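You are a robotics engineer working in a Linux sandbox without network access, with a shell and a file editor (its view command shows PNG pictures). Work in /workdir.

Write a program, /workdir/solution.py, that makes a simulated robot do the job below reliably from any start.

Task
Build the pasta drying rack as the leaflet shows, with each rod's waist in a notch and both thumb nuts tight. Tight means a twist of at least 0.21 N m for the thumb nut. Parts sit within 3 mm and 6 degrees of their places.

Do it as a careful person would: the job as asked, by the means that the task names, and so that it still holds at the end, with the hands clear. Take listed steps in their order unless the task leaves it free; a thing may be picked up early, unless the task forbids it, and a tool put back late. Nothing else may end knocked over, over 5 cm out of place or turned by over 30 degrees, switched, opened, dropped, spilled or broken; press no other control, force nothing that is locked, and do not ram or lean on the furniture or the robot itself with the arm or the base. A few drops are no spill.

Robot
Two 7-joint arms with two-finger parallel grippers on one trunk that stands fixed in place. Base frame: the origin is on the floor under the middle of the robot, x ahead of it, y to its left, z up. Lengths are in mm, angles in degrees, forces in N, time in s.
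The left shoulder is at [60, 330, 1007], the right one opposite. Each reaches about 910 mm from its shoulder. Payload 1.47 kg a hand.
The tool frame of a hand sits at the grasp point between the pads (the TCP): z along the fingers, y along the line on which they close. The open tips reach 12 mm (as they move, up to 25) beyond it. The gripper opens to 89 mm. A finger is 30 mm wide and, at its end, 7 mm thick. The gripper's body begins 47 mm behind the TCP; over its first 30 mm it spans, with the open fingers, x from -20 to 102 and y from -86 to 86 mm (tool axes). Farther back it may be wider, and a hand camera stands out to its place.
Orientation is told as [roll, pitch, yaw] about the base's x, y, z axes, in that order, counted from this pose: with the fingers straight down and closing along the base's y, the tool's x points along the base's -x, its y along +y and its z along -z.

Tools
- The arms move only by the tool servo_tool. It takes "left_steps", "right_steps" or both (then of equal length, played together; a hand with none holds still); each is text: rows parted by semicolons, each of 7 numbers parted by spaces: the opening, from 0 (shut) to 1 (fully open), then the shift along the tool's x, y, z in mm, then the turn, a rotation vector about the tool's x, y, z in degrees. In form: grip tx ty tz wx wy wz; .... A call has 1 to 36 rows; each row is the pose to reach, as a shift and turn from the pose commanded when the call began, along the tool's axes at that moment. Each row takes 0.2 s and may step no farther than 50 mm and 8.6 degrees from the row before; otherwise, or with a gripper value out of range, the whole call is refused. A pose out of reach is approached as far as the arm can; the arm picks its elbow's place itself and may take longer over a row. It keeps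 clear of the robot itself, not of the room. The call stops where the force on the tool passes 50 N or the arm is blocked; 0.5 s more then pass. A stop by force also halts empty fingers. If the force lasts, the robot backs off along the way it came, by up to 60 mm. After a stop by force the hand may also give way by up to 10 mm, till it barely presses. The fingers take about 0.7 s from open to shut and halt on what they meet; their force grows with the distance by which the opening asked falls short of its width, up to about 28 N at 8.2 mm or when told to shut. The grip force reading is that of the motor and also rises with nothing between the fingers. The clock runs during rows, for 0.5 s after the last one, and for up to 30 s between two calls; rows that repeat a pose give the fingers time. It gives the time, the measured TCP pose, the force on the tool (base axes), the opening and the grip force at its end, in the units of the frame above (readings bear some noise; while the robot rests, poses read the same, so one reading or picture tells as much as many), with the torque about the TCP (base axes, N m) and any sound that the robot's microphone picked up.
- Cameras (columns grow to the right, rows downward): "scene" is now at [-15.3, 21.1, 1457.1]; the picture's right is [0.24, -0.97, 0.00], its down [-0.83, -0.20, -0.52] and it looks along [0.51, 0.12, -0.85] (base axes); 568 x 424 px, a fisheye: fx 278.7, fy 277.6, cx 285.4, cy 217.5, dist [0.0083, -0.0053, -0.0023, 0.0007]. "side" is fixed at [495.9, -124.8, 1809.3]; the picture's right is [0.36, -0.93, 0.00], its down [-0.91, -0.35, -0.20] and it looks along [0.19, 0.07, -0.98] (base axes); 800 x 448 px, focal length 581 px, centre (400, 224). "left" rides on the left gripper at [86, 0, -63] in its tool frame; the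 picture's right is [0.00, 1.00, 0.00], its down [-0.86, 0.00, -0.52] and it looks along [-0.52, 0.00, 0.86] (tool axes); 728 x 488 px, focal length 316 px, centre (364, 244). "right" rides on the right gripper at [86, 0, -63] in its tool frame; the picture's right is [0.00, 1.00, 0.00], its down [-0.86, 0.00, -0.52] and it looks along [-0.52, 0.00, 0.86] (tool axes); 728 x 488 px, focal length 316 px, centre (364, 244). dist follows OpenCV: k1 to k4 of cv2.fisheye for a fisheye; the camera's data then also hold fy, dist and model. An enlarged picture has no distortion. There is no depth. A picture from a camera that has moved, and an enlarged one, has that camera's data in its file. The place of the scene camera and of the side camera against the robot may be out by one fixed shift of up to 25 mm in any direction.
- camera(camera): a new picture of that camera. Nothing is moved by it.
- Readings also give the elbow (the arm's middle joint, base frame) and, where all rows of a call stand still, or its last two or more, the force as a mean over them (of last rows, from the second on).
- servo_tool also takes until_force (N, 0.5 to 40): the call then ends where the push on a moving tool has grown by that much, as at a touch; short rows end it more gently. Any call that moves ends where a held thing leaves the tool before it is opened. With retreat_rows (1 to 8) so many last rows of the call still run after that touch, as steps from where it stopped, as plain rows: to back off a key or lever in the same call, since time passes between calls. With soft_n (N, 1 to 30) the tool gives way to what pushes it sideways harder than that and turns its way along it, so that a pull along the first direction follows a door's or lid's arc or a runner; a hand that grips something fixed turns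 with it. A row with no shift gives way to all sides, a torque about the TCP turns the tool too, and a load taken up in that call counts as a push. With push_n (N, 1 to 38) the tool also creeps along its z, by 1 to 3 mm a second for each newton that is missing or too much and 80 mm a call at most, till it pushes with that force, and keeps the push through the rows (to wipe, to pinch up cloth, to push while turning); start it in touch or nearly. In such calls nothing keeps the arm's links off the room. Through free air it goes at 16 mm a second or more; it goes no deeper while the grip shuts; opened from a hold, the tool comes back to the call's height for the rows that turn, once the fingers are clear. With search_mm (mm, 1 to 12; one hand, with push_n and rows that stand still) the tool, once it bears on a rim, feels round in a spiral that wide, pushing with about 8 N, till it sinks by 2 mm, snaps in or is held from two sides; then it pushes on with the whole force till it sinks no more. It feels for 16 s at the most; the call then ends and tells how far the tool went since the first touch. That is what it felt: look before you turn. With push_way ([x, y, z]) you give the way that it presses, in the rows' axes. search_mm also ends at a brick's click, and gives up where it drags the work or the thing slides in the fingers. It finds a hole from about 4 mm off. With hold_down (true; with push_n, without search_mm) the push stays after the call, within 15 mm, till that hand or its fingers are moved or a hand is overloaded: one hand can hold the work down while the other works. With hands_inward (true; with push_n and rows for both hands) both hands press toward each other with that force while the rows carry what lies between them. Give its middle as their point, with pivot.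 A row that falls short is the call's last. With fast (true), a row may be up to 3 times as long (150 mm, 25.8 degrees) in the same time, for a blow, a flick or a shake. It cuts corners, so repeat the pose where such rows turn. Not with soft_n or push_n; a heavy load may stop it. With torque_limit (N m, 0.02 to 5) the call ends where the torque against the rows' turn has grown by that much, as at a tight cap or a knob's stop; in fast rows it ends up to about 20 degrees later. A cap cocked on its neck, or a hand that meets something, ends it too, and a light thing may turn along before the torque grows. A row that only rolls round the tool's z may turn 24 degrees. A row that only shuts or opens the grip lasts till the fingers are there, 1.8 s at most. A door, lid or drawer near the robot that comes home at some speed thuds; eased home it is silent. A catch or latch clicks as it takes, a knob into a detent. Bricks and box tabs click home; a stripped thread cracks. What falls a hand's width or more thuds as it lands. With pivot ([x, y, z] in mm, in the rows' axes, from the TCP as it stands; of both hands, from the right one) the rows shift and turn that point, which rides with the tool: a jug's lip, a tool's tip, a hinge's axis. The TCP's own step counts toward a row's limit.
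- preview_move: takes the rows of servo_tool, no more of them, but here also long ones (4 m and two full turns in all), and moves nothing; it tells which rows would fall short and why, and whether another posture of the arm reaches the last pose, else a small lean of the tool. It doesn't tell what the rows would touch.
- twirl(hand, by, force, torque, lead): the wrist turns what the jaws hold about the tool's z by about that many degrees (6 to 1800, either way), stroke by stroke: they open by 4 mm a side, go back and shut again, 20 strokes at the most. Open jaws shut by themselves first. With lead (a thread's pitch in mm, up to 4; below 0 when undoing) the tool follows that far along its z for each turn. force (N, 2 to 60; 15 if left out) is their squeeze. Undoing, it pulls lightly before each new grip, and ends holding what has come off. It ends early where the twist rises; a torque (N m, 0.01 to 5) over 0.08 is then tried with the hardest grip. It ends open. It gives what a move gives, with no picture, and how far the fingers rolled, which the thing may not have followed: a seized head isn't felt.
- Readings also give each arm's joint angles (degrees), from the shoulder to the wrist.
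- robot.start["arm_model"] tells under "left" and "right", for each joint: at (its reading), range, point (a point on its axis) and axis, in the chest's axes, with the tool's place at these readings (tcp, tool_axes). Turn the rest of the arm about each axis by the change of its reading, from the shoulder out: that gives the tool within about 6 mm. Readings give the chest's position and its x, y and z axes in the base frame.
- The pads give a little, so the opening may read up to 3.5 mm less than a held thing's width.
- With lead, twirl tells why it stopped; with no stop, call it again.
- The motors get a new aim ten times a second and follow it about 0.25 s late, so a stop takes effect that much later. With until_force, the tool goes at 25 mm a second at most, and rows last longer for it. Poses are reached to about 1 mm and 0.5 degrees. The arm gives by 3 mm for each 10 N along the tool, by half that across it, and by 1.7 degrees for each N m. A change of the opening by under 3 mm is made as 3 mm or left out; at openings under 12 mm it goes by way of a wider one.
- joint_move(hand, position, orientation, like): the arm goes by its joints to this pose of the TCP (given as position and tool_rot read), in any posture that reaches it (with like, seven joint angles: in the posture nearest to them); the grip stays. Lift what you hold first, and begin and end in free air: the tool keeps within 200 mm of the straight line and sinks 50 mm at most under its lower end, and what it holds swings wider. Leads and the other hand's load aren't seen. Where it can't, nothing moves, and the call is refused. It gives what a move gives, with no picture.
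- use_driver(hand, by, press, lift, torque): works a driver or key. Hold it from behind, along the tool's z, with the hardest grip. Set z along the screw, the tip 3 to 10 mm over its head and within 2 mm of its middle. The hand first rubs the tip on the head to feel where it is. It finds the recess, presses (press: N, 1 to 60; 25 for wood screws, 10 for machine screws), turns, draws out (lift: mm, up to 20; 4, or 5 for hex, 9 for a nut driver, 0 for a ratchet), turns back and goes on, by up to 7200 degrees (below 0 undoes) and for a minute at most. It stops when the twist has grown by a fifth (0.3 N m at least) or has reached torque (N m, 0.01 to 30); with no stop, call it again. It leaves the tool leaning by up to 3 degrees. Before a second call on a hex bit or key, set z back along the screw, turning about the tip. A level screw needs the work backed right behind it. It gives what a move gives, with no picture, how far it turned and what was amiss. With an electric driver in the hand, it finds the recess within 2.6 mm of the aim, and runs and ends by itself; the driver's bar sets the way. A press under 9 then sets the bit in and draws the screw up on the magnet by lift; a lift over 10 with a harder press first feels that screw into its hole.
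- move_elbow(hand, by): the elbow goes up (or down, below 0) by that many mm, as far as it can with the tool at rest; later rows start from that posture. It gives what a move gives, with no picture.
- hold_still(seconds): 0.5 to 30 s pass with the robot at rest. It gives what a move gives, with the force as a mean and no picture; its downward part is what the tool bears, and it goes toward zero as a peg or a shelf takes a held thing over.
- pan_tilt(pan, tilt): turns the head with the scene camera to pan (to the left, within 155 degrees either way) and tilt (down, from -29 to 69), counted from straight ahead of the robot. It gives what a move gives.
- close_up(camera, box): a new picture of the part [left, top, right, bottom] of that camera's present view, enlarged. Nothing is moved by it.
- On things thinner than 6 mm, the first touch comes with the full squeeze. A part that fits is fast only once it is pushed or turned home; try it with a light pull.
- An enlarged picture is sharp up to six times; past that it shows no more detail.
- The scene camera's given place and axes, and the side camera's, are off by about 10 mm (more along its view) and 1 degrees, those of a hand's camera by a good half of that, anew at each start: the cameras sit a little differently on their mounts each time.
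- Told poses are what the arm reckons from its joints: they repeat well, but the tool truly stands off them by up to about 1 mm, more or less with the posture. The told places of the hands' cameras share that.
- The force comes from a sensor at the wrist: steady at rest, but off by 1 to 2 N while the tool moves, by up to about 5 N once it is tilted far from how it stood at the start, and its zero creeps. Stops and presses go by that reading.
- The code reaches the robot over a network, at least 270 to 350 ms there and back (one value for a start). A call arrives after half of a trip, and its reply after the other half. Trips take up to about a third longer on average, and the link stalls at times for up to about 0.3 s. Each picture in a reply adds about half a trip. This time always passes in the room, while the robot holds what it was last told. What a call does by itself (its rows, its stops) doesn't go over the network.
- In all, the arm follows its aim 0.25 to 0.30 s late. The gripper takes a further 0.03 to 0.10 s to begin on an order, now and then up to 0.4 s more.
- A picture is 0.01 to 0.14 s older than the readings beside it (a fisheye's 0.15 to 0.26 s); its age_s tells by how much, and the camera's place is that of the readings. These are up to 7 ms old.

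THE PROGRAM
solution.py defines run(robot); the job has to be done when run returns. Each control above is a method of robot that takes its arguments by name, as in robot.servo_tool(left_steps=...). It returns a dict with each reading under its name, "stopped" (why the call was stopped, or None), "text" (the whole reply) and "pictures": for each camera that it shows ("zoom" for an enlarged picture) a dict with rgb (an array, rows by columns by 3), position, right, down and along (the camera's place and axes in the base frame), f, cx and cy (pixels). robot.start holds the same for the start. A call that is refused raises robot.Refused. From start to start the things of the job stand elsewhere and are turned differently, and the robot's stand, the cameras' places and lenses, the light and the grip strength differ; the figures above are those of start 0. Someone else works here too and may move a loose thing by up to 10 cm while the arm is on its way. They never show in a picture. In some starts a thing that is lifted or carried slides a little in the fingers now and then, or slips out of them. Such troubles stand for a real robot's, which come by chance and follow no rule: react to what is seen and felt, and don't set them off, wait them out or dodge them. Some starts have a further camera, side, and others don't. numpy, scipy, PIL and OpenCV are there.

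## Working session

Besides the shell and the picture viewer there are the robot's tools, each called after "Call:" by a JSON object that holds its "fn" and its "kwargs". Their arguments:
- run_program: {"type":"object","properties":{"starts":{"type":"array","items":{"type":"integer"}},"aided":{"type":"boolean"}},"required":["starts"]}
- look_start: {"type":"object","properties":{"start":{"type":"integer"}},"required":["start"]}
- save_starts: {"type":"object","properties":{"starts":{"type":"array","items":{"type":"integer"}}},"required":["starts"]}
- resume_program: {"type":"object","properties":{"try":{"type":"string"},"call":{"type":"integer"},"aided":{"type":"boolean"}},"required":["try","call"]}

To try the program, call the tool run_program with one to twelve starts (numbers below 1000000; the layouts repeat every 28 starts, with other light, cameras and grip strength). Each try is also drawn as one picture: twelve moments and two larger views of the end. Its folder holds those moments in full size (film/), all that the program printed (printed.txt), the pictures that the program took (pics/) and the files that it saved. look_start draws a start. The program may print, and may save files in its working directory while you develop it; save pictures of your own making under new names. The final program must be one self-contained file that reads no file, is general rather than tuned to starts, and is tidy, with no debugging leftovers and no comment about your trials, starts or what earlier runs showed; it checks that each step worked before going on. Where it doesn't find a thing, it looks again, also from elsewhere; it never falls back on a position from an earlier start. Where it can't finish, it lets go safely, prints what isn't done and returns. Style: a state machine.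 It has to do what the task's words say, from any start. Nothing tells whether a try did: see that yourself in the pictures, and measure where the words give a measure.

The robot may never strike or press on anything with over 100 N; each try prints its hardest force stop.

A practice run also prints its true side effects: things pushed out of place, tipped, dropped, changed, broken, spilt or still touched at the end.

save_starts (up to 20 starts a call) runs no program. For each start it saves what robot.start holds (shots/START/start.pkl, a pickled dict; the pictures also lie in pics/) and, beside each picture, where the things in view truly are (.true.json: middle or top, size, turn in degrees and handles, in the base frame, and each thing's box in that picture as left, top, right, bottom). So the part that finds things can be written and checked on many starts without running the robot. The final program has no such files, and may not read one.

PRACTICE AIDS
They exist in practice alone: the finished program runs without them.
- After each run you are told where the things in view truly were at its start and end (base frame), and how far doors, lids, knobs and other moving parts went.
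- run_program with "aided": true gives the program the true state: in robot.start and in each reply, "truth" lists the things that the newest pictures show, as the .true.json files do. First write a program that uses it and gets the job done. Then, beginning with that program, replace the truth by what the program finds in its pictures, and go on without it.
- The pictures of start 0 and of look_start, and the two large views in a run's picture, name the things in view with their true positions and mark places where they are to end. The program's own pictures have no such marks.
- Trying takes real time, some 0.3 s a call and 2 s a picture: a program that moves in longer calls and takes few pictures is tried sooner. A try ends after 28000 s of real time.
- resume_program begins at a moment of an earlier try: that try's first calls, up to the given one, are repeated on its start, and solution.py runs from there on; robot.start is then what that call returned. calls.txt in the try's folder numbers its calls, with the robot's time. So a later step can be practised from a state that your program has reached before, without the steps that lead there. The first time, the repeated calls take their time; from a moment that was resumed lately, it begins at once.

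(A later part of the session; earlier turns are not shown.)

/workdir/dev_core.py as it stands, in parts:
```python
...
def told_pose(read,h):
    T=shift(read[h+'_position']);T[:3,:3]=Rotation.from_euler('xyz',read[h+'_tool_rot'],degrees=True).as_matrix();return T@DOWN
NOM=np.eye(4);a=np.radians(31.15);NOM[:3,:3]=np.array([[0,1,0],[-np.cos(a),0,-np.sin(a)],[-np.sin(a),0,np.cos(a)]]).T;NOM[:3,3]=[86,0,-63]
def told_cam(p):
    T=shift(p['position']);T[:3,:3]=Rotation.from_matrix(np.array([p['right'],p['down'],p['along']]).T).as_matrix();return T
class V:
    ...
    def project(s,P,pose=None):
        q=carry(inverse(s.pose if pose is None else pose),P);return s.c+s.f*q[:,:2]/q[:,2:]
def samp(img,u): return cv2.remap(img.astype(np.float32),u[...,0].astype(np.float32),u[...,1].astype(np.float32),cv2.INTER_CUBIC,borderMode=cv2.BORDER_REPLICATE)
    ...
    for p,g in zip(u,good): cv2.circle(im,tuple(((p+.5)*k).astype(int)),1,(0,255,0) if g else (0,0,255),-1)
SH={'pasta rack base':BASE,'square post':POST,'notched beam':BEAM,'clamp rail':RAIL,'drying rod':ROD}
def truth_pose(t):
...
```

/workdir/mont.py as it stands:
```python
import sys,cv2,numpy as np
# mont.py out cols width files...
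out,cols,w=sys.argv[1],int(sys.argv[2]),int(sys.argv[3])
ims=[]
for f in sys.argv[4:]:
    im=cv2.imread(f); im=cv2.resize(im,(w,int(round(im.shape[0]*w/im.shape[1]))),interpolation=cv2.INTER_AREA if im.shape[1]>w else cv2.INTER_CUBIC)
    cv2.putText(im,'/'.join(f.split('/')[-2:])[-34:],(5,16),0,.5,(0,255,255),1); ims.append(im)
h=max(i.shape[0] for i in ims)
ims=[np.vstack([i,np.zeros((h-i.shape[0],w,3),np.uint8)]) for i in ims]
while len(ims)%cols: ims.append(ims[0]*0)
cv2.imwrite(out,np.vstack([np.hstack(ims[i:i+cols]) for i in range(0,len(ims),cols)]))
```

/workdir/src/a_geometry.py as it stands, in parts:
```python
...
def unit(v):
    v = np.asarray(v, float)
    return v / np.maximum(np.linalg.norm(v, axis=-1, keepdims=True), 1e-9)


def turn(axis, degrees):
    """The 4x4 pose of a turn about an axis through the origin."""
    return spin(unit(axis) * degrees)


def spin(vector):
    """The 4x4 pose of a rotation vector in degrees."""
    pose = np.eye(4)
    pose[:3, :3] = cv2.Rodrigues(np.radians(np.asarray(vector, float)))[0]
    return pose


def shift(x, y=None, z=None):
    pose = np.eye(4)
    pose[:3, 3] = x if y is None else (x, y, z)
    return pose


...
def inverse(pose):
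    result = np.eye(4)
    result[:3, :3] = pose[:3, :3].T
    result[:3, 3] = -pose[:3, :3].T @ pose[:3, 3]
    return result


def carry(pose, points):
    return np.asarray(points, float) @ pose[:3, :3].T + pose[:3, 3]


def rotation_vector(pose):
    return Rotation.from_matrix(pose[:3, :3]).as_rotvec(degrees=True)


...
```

View /workdir/v/a.png

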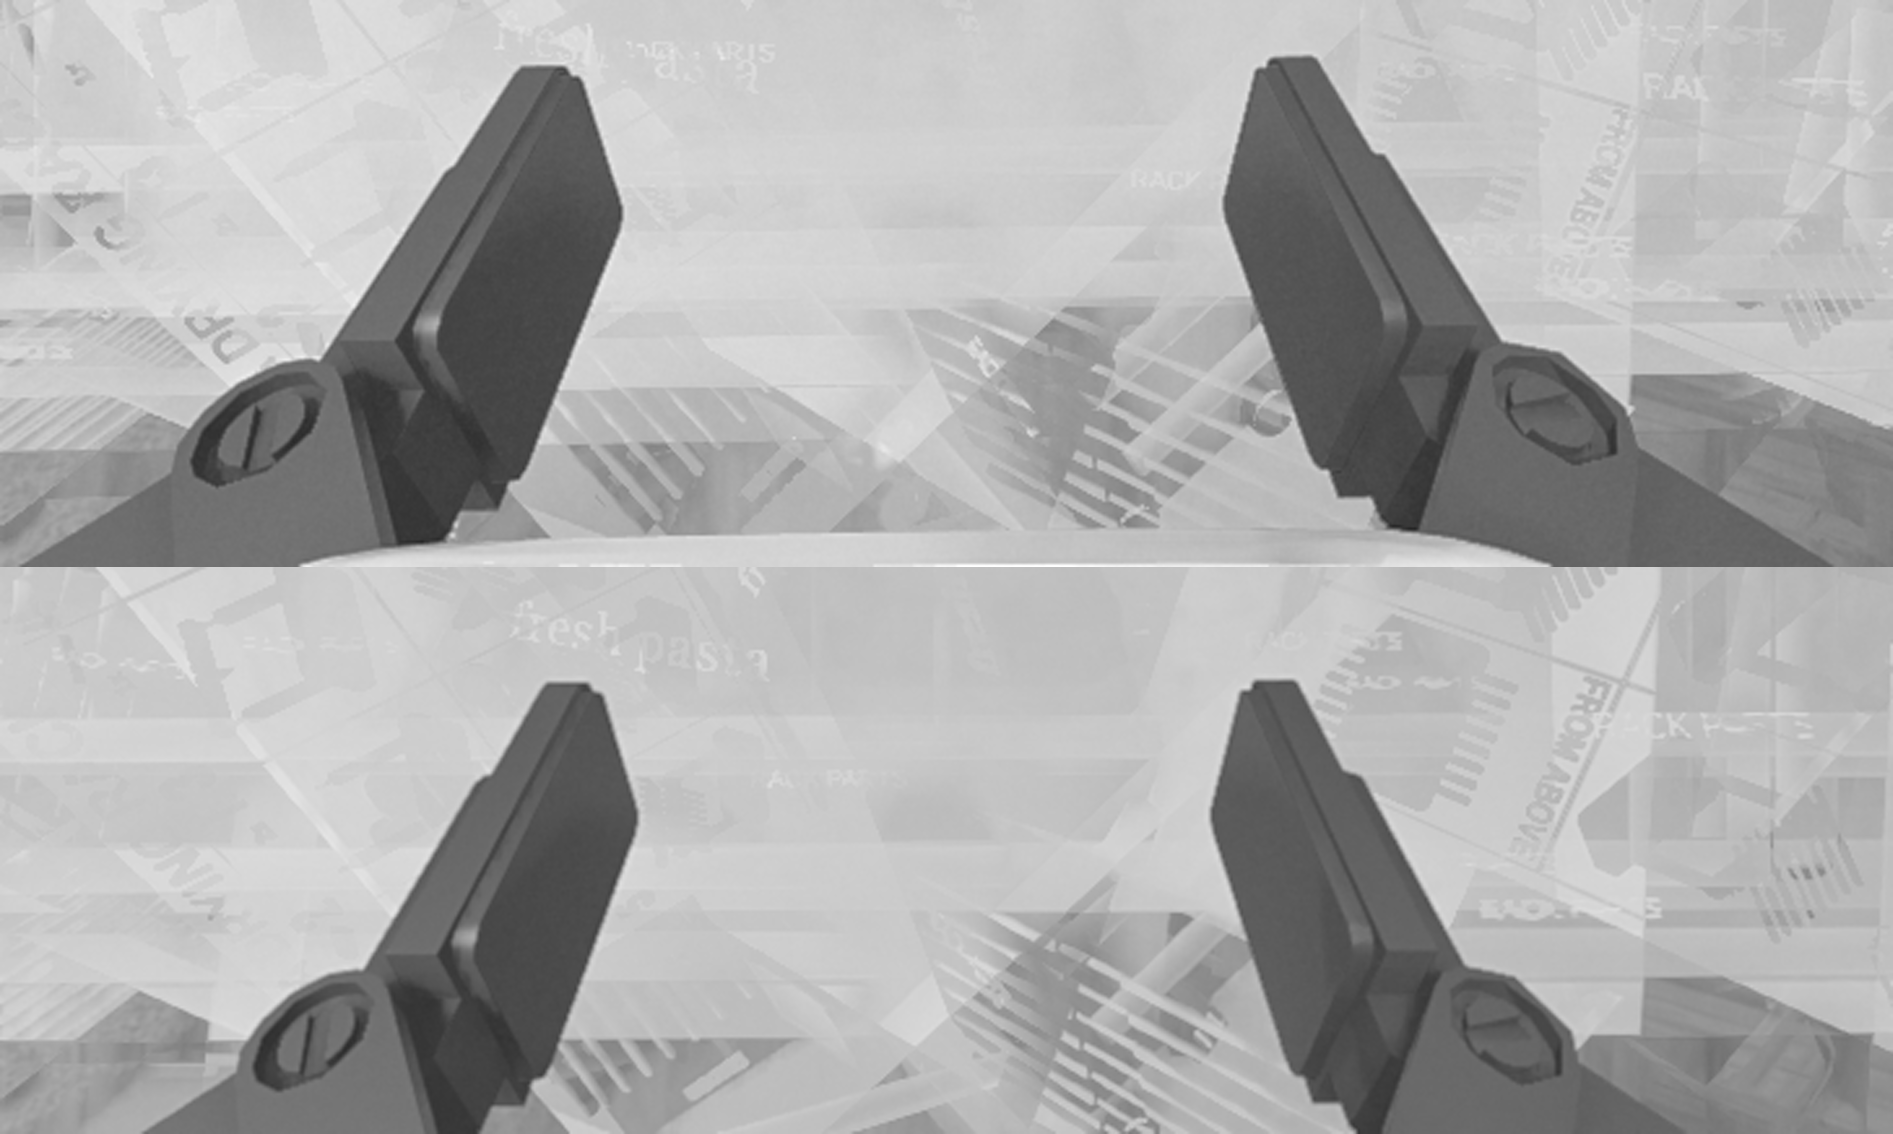

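```bash
cd /workdir && cat > t4.py <<'E'
from dev_core import *
from scipy.optimize import least_squares
ba=pickle.load(open('ba.pkl','rb'))
keys=[(st,h) for st in (2,8,18,4) for h in ('right','left')]
M={k:NOM@shift(ba[k+('tool',)]['x'][:3])@spin(ba[k+('tool',)]['x'][3:6]) for k in keys}
im={k:cv2.GaussianBlur(np.load(f'v/fing_{k[0]}_{k[1]}.npy'),(0,0),.7) for k in keys}
f=315.9;c=np.array([363.5,243.5])
def pr(T,P):
    q=carry(inverse(T),P);return c+f*q[:,:2]/q[:,2:]
def back(T,uv,ax,val):
    u=np.array(uv)/2.6+[0,270]-.3
    d=T[:3,:3]@np.r_[(u-c)/f,1];t=(val-T[ax,3])/d[ax];return T[:3,3]+t*d
T0=M[keys[0]]
# segments on the left finger in the first picture, inside on the right of travel
segs=[((462,152),(516,75),0,15),((335,342),(438,184),0,12),((528,66),(560,66),0,15),((585,92),(618,195),1,-44.4),((616,235),(532,455),1,-44.4),((40,553),(165,478),0,8),((190,420),(250,374),0,18),((272,365),(300,360),0,18)]
L=np.array([[back(T0,a,ax,v),back(T0,b,ax,v)] for a,b,ax,v in segs])
L0=L.copy()
def meas(k,T,P0,P1,reach):
    P=P0+np.outer(np.linspace(0,1,12),P1-P0);u=pr(T,P);d=unit(u[-1]-u[0]);n=np.array([d[1],-d[0]])*(1 if P0[1]<0 else -1)
    s=np.arange(-reach,reach+.01,.25);pos=u[:,None]+s[None,:,None]*n
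    g=np.gradient(samp(im[k],pos),axis=1)
    j=g[:,1:-1].argmax(1)+1;a=np.arange(len(j))
    w=np.maximum(g-.5*g[a,j][:,None],0)*(abs(s[None]-s[j][:,None])<2);off=(w*s).sum(1)/(w.sum(1)+1e-9)
    ok=(u[:,1]<484)&(u[:,0]>3)&(u[:,0]<724)&(g[a,j]>1.5)
    return (u+off[:,None]*n)[ok]
def res(T,P0,P1,U):
    a,b=pr(T,np.array([P0,P1]));d=unit(b-a);return (U-a)@np.array([d[1],-d[0]])
mir=np.array([1,-1,1])
for reach in (9,5,3):
    obs={(k,i,m):meas(k,M[k],*(L[i]*(mir if m else 1)),reach) for k in keys for i in range(len(L)) for m in (0,1)}
    for i in range(len(L)):
        def F(x):
            l=x.reshape(2,3)
            return np.concatenate([res(M[k],*(l*(mir if m else 1)),obs[k,i,m]) for k in keys for m in (0,1)]+[(pr(T0,l)-pr(T0,L0[i])).ravel()*.3,(x-L0[i].ravel())*.15])
        r=least_squares(F,L[i].ravel(),loss='soft_l1',f_scale=.4);L[i]=r.x.reshape(2,3)
        if reach==3:print(i,L[i].round(2).tolist(),'med',np.median(abs(r.fun)).round(2))
# joint: lines + mounts with the BA as prior
def F(x):
    l=x[:L.size].reshape(L.shape);e=x[L.size:].reshape(-1,6);out=[]
    for k,d in zip(keys,e):
        T=M[k]@shift(d[:3])@spin(d[3:])
        out+=[res(T,*(l[i]*(mir if m else 1)),obs[k,i,m]) for i in range(len(l)) for m in (0,1)]
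    return np.concatenate(out+[(e/[.4,.4,.4,.06,.06,.06]).ravel()*.7,(pr(T0,l.reshape(-1,3))-pr(T0,L0.reshape(-1,3))).ravel()*.3,(l-L0).ravel()*.1])
r=least_squares(F,np.r_[L.ravel(),np.zeros(48)],loss='soft_l1',f_scale=.3)
L=r.x[:L.size].reshape(L.shape);print(L.round(2).tolist(),np.median(abs(r.fun)));print(r.x[L.size:].reshape(-1,6).round(2))
for k in keys:
    def G(d):
        T=M[k]@shift(d[:3])@spin(d[3:])
        return np.concatenate([res(T,*(L[i]*(mir if m else 1)),obs[k,i,m]) for i in range(len(L)) for m in (0,1)])
    r=least_squares(G,np.zeros(6),loss='soft_l1',f_scale=.3);print(k,r.x.round(2),np.median(abs(r.fun)).round(3))
np.save('fing_lines.npy',L)
E
python3 t4.py
```

```text
0 [[15.65, -51.86, -6.1], [15.98, -51.49, 6.77]] med 0.31
1 [[7.83, -58.69, -23.93], [7.96, -58.43, -3.92]] med 0.35
2 [[12.4, -53.1, 13.19], [12.24, -48.86, 13.34]] med 0.46
3 [[8.59, -45.14, 11.36], [-11.83, -45.05, 11.19]] med 0.47
4 [[-15.43, -45.02, 6.57], [-15.33, -44.91, -23.69]] med 0.22
5 [[0.24, -78.13, -39.05], [-2.2, -74.05, -31.75]] med 0.15
6 [[12.76, -62.27, -34.24], [14.43, -59.37, -30.59]] med 0.73
7 [[10.51, -60.8, -27.46], [14.13, -55.9, -28.63]] med 1.19
[[[16.4, -51.1, -6.9], [16.6, -50.88, 5.98]], [[8.54, -57.96, -24.41], [8.65, -57.75, -4.56]], [[15.99, -50.39, 8.97], [15.49, -46.57, 9.46]], [[9.86, -44.38, 9.86], [-10.3, -44.33, 9.73]], [[-14.09, -44.32, 5.53], [-14.09, -44.29, -24.3]], [[5.99, -73.13, -40.94], [7.62, -65.85, -35.93]], [[13.95, -61.16, -34.91], [14.86, -58.71, -31.04]], [[12.2, -59.24, -28.72], [15.91, -54.36, -29.92]]] 0.13288756919910416
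[[-0.08 -0.29  0.57  0.03 -0.01  0.05]
 [-0.1   0.45  0.12  0.    0.08 -0.02]
 [-0.14  0.64 -0.7  -0.08 -0.09 -0.01]
 [-0.1   0.25  0.31 -0.02  0.11  0.03]
 [-0.25  0.3  -0.82 -0.01 -0.01  0.  ]
 [-0.4   0.46 -0.11  0.04  0.12 -0.02]
 [-0.22  0.53 -1.1  -0.02 -0.03 -0.03]
 [-0.28  0.21  0.06 -0.01  0.17  0.03]]
(2, 'right') [ 0.18 -0.24  0.58  0.06 -0.12  0.1 ] 0.088
(2, 'left') [-0.72  0.54  0.15  0.04  0.31 -0.15] 0.095
(8, 'right') [ 0.04  0.56 -0.68 -0.13 -0.16  0.02] 0.116
(8, 'left') [-0.32  0.22  0.35 -0.04  0.2  -0.01] 0.093
(18, 'right') [-0.17  0.31 -0.83  0.   -0.04  0.01] 0.112
(18, 'left') [-0.94  0.59 -0.21  0.15  0.33 -0.14] 0.085
(4, 'right') [-0.22  0.49 -1.09 -0.05 -0.03 -0.04] 0.161
(4, 'left') [-0.52  0.19  0.07 -0.02  0.27 -0.02] 0.154
```

```bash
cd /workdir
python3 mont.py v/a.png 3 640 runs/007_start0/post1.png "runs/008_start0/notched beam_over.png" runs/008_start0/rod1_over.png "runs/009_start0/clamp rail_over.png" runs/009_start0/nut_over.png runs/009_start0/nut_pre.png runs/007_start0/top0.png runs/009_start0/nut_end2.png runs/006_start0/postpre.png
cat > t5.py <<'E'
from dev_core import *
d=pickle.load(open('shots/0/start.pkl','rb'));print(d['arm_model']['right']['range'])
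for st in (2,8,18,4):
  for h in ('right','left'):
    ds=[pickle.load(open(f,'rb')) for f in sorted(glob.glob(f'runs/010_start{st}/?_{h}_*.pkl'))]
    o=np.array([told_cam(d['pic'])[:3,3]-(told_pose(d['read'],h)@NOM)[:3,3] for d in ds])
    w=np.array([rotation_vector(inverse(told_pose(d['read'],h)@NOM)@told_cam(d['pic'])) for d in ds])
    print(st,h,o.mean(0).round(2),o.std(0).round(2),w.mean(0).round(2),w.std(0).round(2))
print(ds[0]['pic']['right'],ds[0]['pic']['position'],ds[0]['pic'].keys())
print({k:v for k,v in ds[0]['read'].items() if k not in('truth',)})
E
python3 t5.py
```

```text
[[-175.0, 175.0], [-116.0, 118.0], [-175.0, 175.0], [-3.0, 181.0], [-175.0, 175.0], [-95.0, 178.0], [-175.0, 175.0]]
2 right [-1.75 -1.35  1.93] [0.15 0.24 0.2 ] [ 0.02  0.06 -0.06] [0.05 0.04 0.04]
2 left [-0.02 -1.19 -1.27] [0.18 0.24 0.12] [ 0.03  0.06 -0.04] [0.04 0.04 0.04]
8 right [2.21 0.11 1.95] [0.24 0.21 0.14] [-0.06 -0.02  0.04] [0.05 0.05 0.03]
8 left [ 0.75  0.97 -1.29] [0.22 0.16 0.12] [-0.05 -0.02  0.02] [0.05 0.04 0.04]
18 right [-1.2   0.83  1.43] [0.17 0.15 0.19] [ 0.07 -0.05  0.  ] [0.05 0.07 0.03]
18 left [-0.74 -0.23 -0.95] [0.15 0.15 0.09] [ 0.06 -0.03 -0.  ] [0.07 0.06 0.04]
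4 right [-1.38 -1.06  1.48] [0.12 0.13 0.22] [ 0.05  0.03 -0.08] [0.04 0.04 0.04]
4 left [ 0.06 -0.89 -0.9 ] [0.18 0.21 0.16] [ 0.04  0.01 -0.1 ] [0.03 0.03 0.03]
[-1.2e-03 -1.0e+00  1.0e-04] [ 739.4   -4.4 1047.2] dict_keys(['position', 'right', 'down', 'along', 'f', 'cx', 'cy', 'age_s', 'rgb'])
{'stopped': None, 'text': 'time_s: 78.5\nleft_position: [698.0, -3.3, 949.9]\nleft_tool_rot: [0.0, 31.0, 179.8]\nleft_force: [0.1, -0.1, -0.1]\nleft_mean force: [-0.07, -0.07, -0.18]\nleft_ft_torque: [0.01, 0.0, 0.02]\nleft_gripper_width: 88.7\nleft_finger_force: 0.0\nleft_joint angles: [20.7, 33.8, 13.3, 83.7, -35.5, 40.7, 52.6]\nleft_elbow: [248.0, 246.0, 1222.0]\nright_position: [450.3, -449.5, 1100.7]\nright_tool_rot: [0.2, 0.2, 180.0]\nright_force: [-0.2, 0.2, -0.4]\nright_mean force: [-0.15, 0.0, -0.25]\nright_ft_torque: [-0.03, -0.02, 0.02]\nright_gripper_width: 88.7\nright_finger_force: 0.1\nright_joint angles: [-110.0, 41.5, 121.4, 106.7, -35.0, 96.6, 14.6]\nright_elbow: [43.0, -508.9, 1244.1]\nchest position: [0.2, 0.1, 1006.9]\nchest axes: [[1.0, 0.0, 0.0], [0.0, 1.0, 0.0], [0.0, 0.0, 1.0]]\nhead pan, tilt: [-8.0, 50.0]', 'time_s': 78.5, 'left_position': [698.0, -3.3, 949.9], 'left_tool_rot': [0.0, 31.0, 179.8], 'left_force': [0.1, -0.1, -0.1], 'left_mean force': [-0.07, -0.07, -0.18], 'left_ft_torque': [0.01, 0.0, 0.02], 'left_gripper_width': 88.7, 'left_finger_force': 0.0, 'left_joint angles': [20.7, 33.8, 13.3, 83.7, -35.5, 40.7, 52.6], 'left_elbow': [248.0, 246.0, 1222.0], 'right_position': [450.3, -449.5, 1100.7], 'right_tool_rot': [0.2, 0.2, 180.0], 'right_force': [-0.2, 0.2, -0.4], 'right_mean force': [-0.15, 0.0, -0.25], 'right_ft_torque': [-0.03, -0.02, 0.02], 'right_gripper_width': 88.7, 'right_finger_force': 0.1, 'right_joint angles': [-110.0, 41.5, 121.4,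 106.7, -35.0, 96.6, 14.6], 'right_elbow': [43.0, -508.9, 1244.1], 'chest position': [0.2, 0.1, 1006.9], 'chest axes': [[1.0, 0.0, 0.0], [0.0, 1.0, 0.0], [0.0, 0.0, 1.0]], 'head pan, tilt': [-8.0, 50.0]}
```

View /workdir/v/a.png

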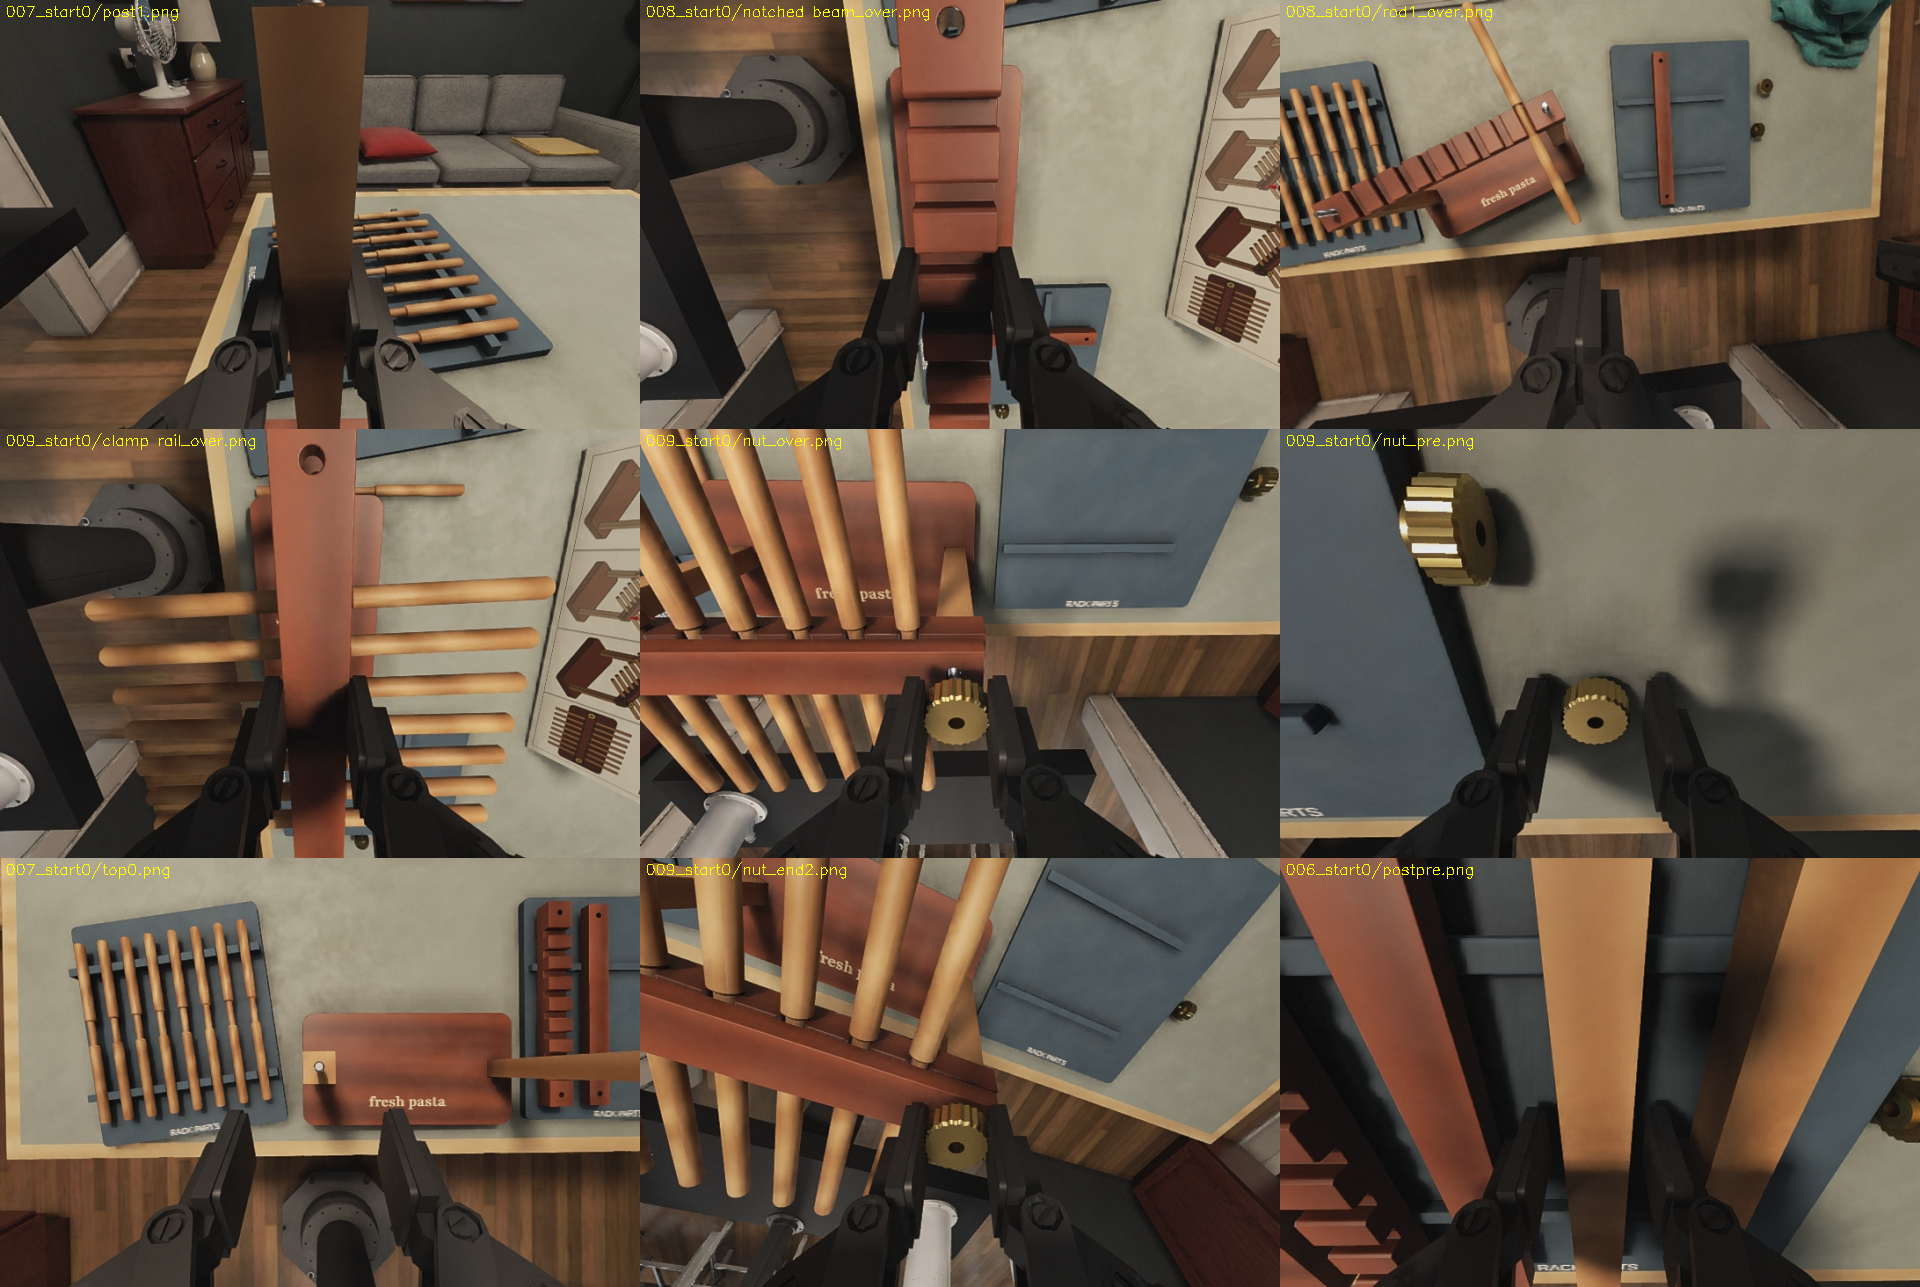

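```bash
cd /workdir && cat > t6.py <<'E'
from dev_core import *
ba=pickle.load(open('ba.pkl','rb'))
out=[]
for st,h,i,nm,z in ((2,'right',1,'notched beam',760),(18,'right',1,'notched beam',760),(2,'left',1,'drying rod',766),(8,'left',0,'drying rod',766)):
    fs=sorted(glob.glob(f'runs/010_start{st}/?_{h}_*.pkl'));k=fs.index(f'runs/010_start{st}/s_{h}_{i}.pkl');d=pickle.load(open(fs[k],'rb'))
    b=ba[st,h,'tool'];v=V(d['pic'],b['cams'][k]);Ts=[T for T,n in zip(b['objs'],b['names']) if n==nm]
    T=Ts[0].copy();T[:3,3]=np.mean([t[:3,3] for t in Ts],0);T[2,3]=z
    if T[0,0]<0:T=T@turn(Z,180)
    if nm!='drying rod':T=T@shift(0,-104,0)
    gx,gy=np.meshgrid(np.arange(175,-175,-.4),np.arange(160,-160,-.4),indexing='ij')
    P=carry(T,np.stack([gx,gy,0*gx],-1).reshape(-1,3));u=v.project(P).reshape(gx.shape+(2,))
    im=np.clip(samp(d['pic']['rgb'],u)*1.4,0,255).astype(np.uint8)[...,::-1].copy()
    for a in range(-150,151,50):
        cv2.line(im,(0,int((175-a)/.4)),(800,int((175-a)/.4)),(0,255,255),1);cv2.line(im,(int((160-a)/.4),0),(int((160-a)/.4),875),(0,255,255),1)
    out.append(im)
cv2.imwrite('v/a.png',np.vstack([np.hstack(out[:2]),np.hstack(out[2:])]))
E
python3 t6.py
```

```text
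(no output)
```

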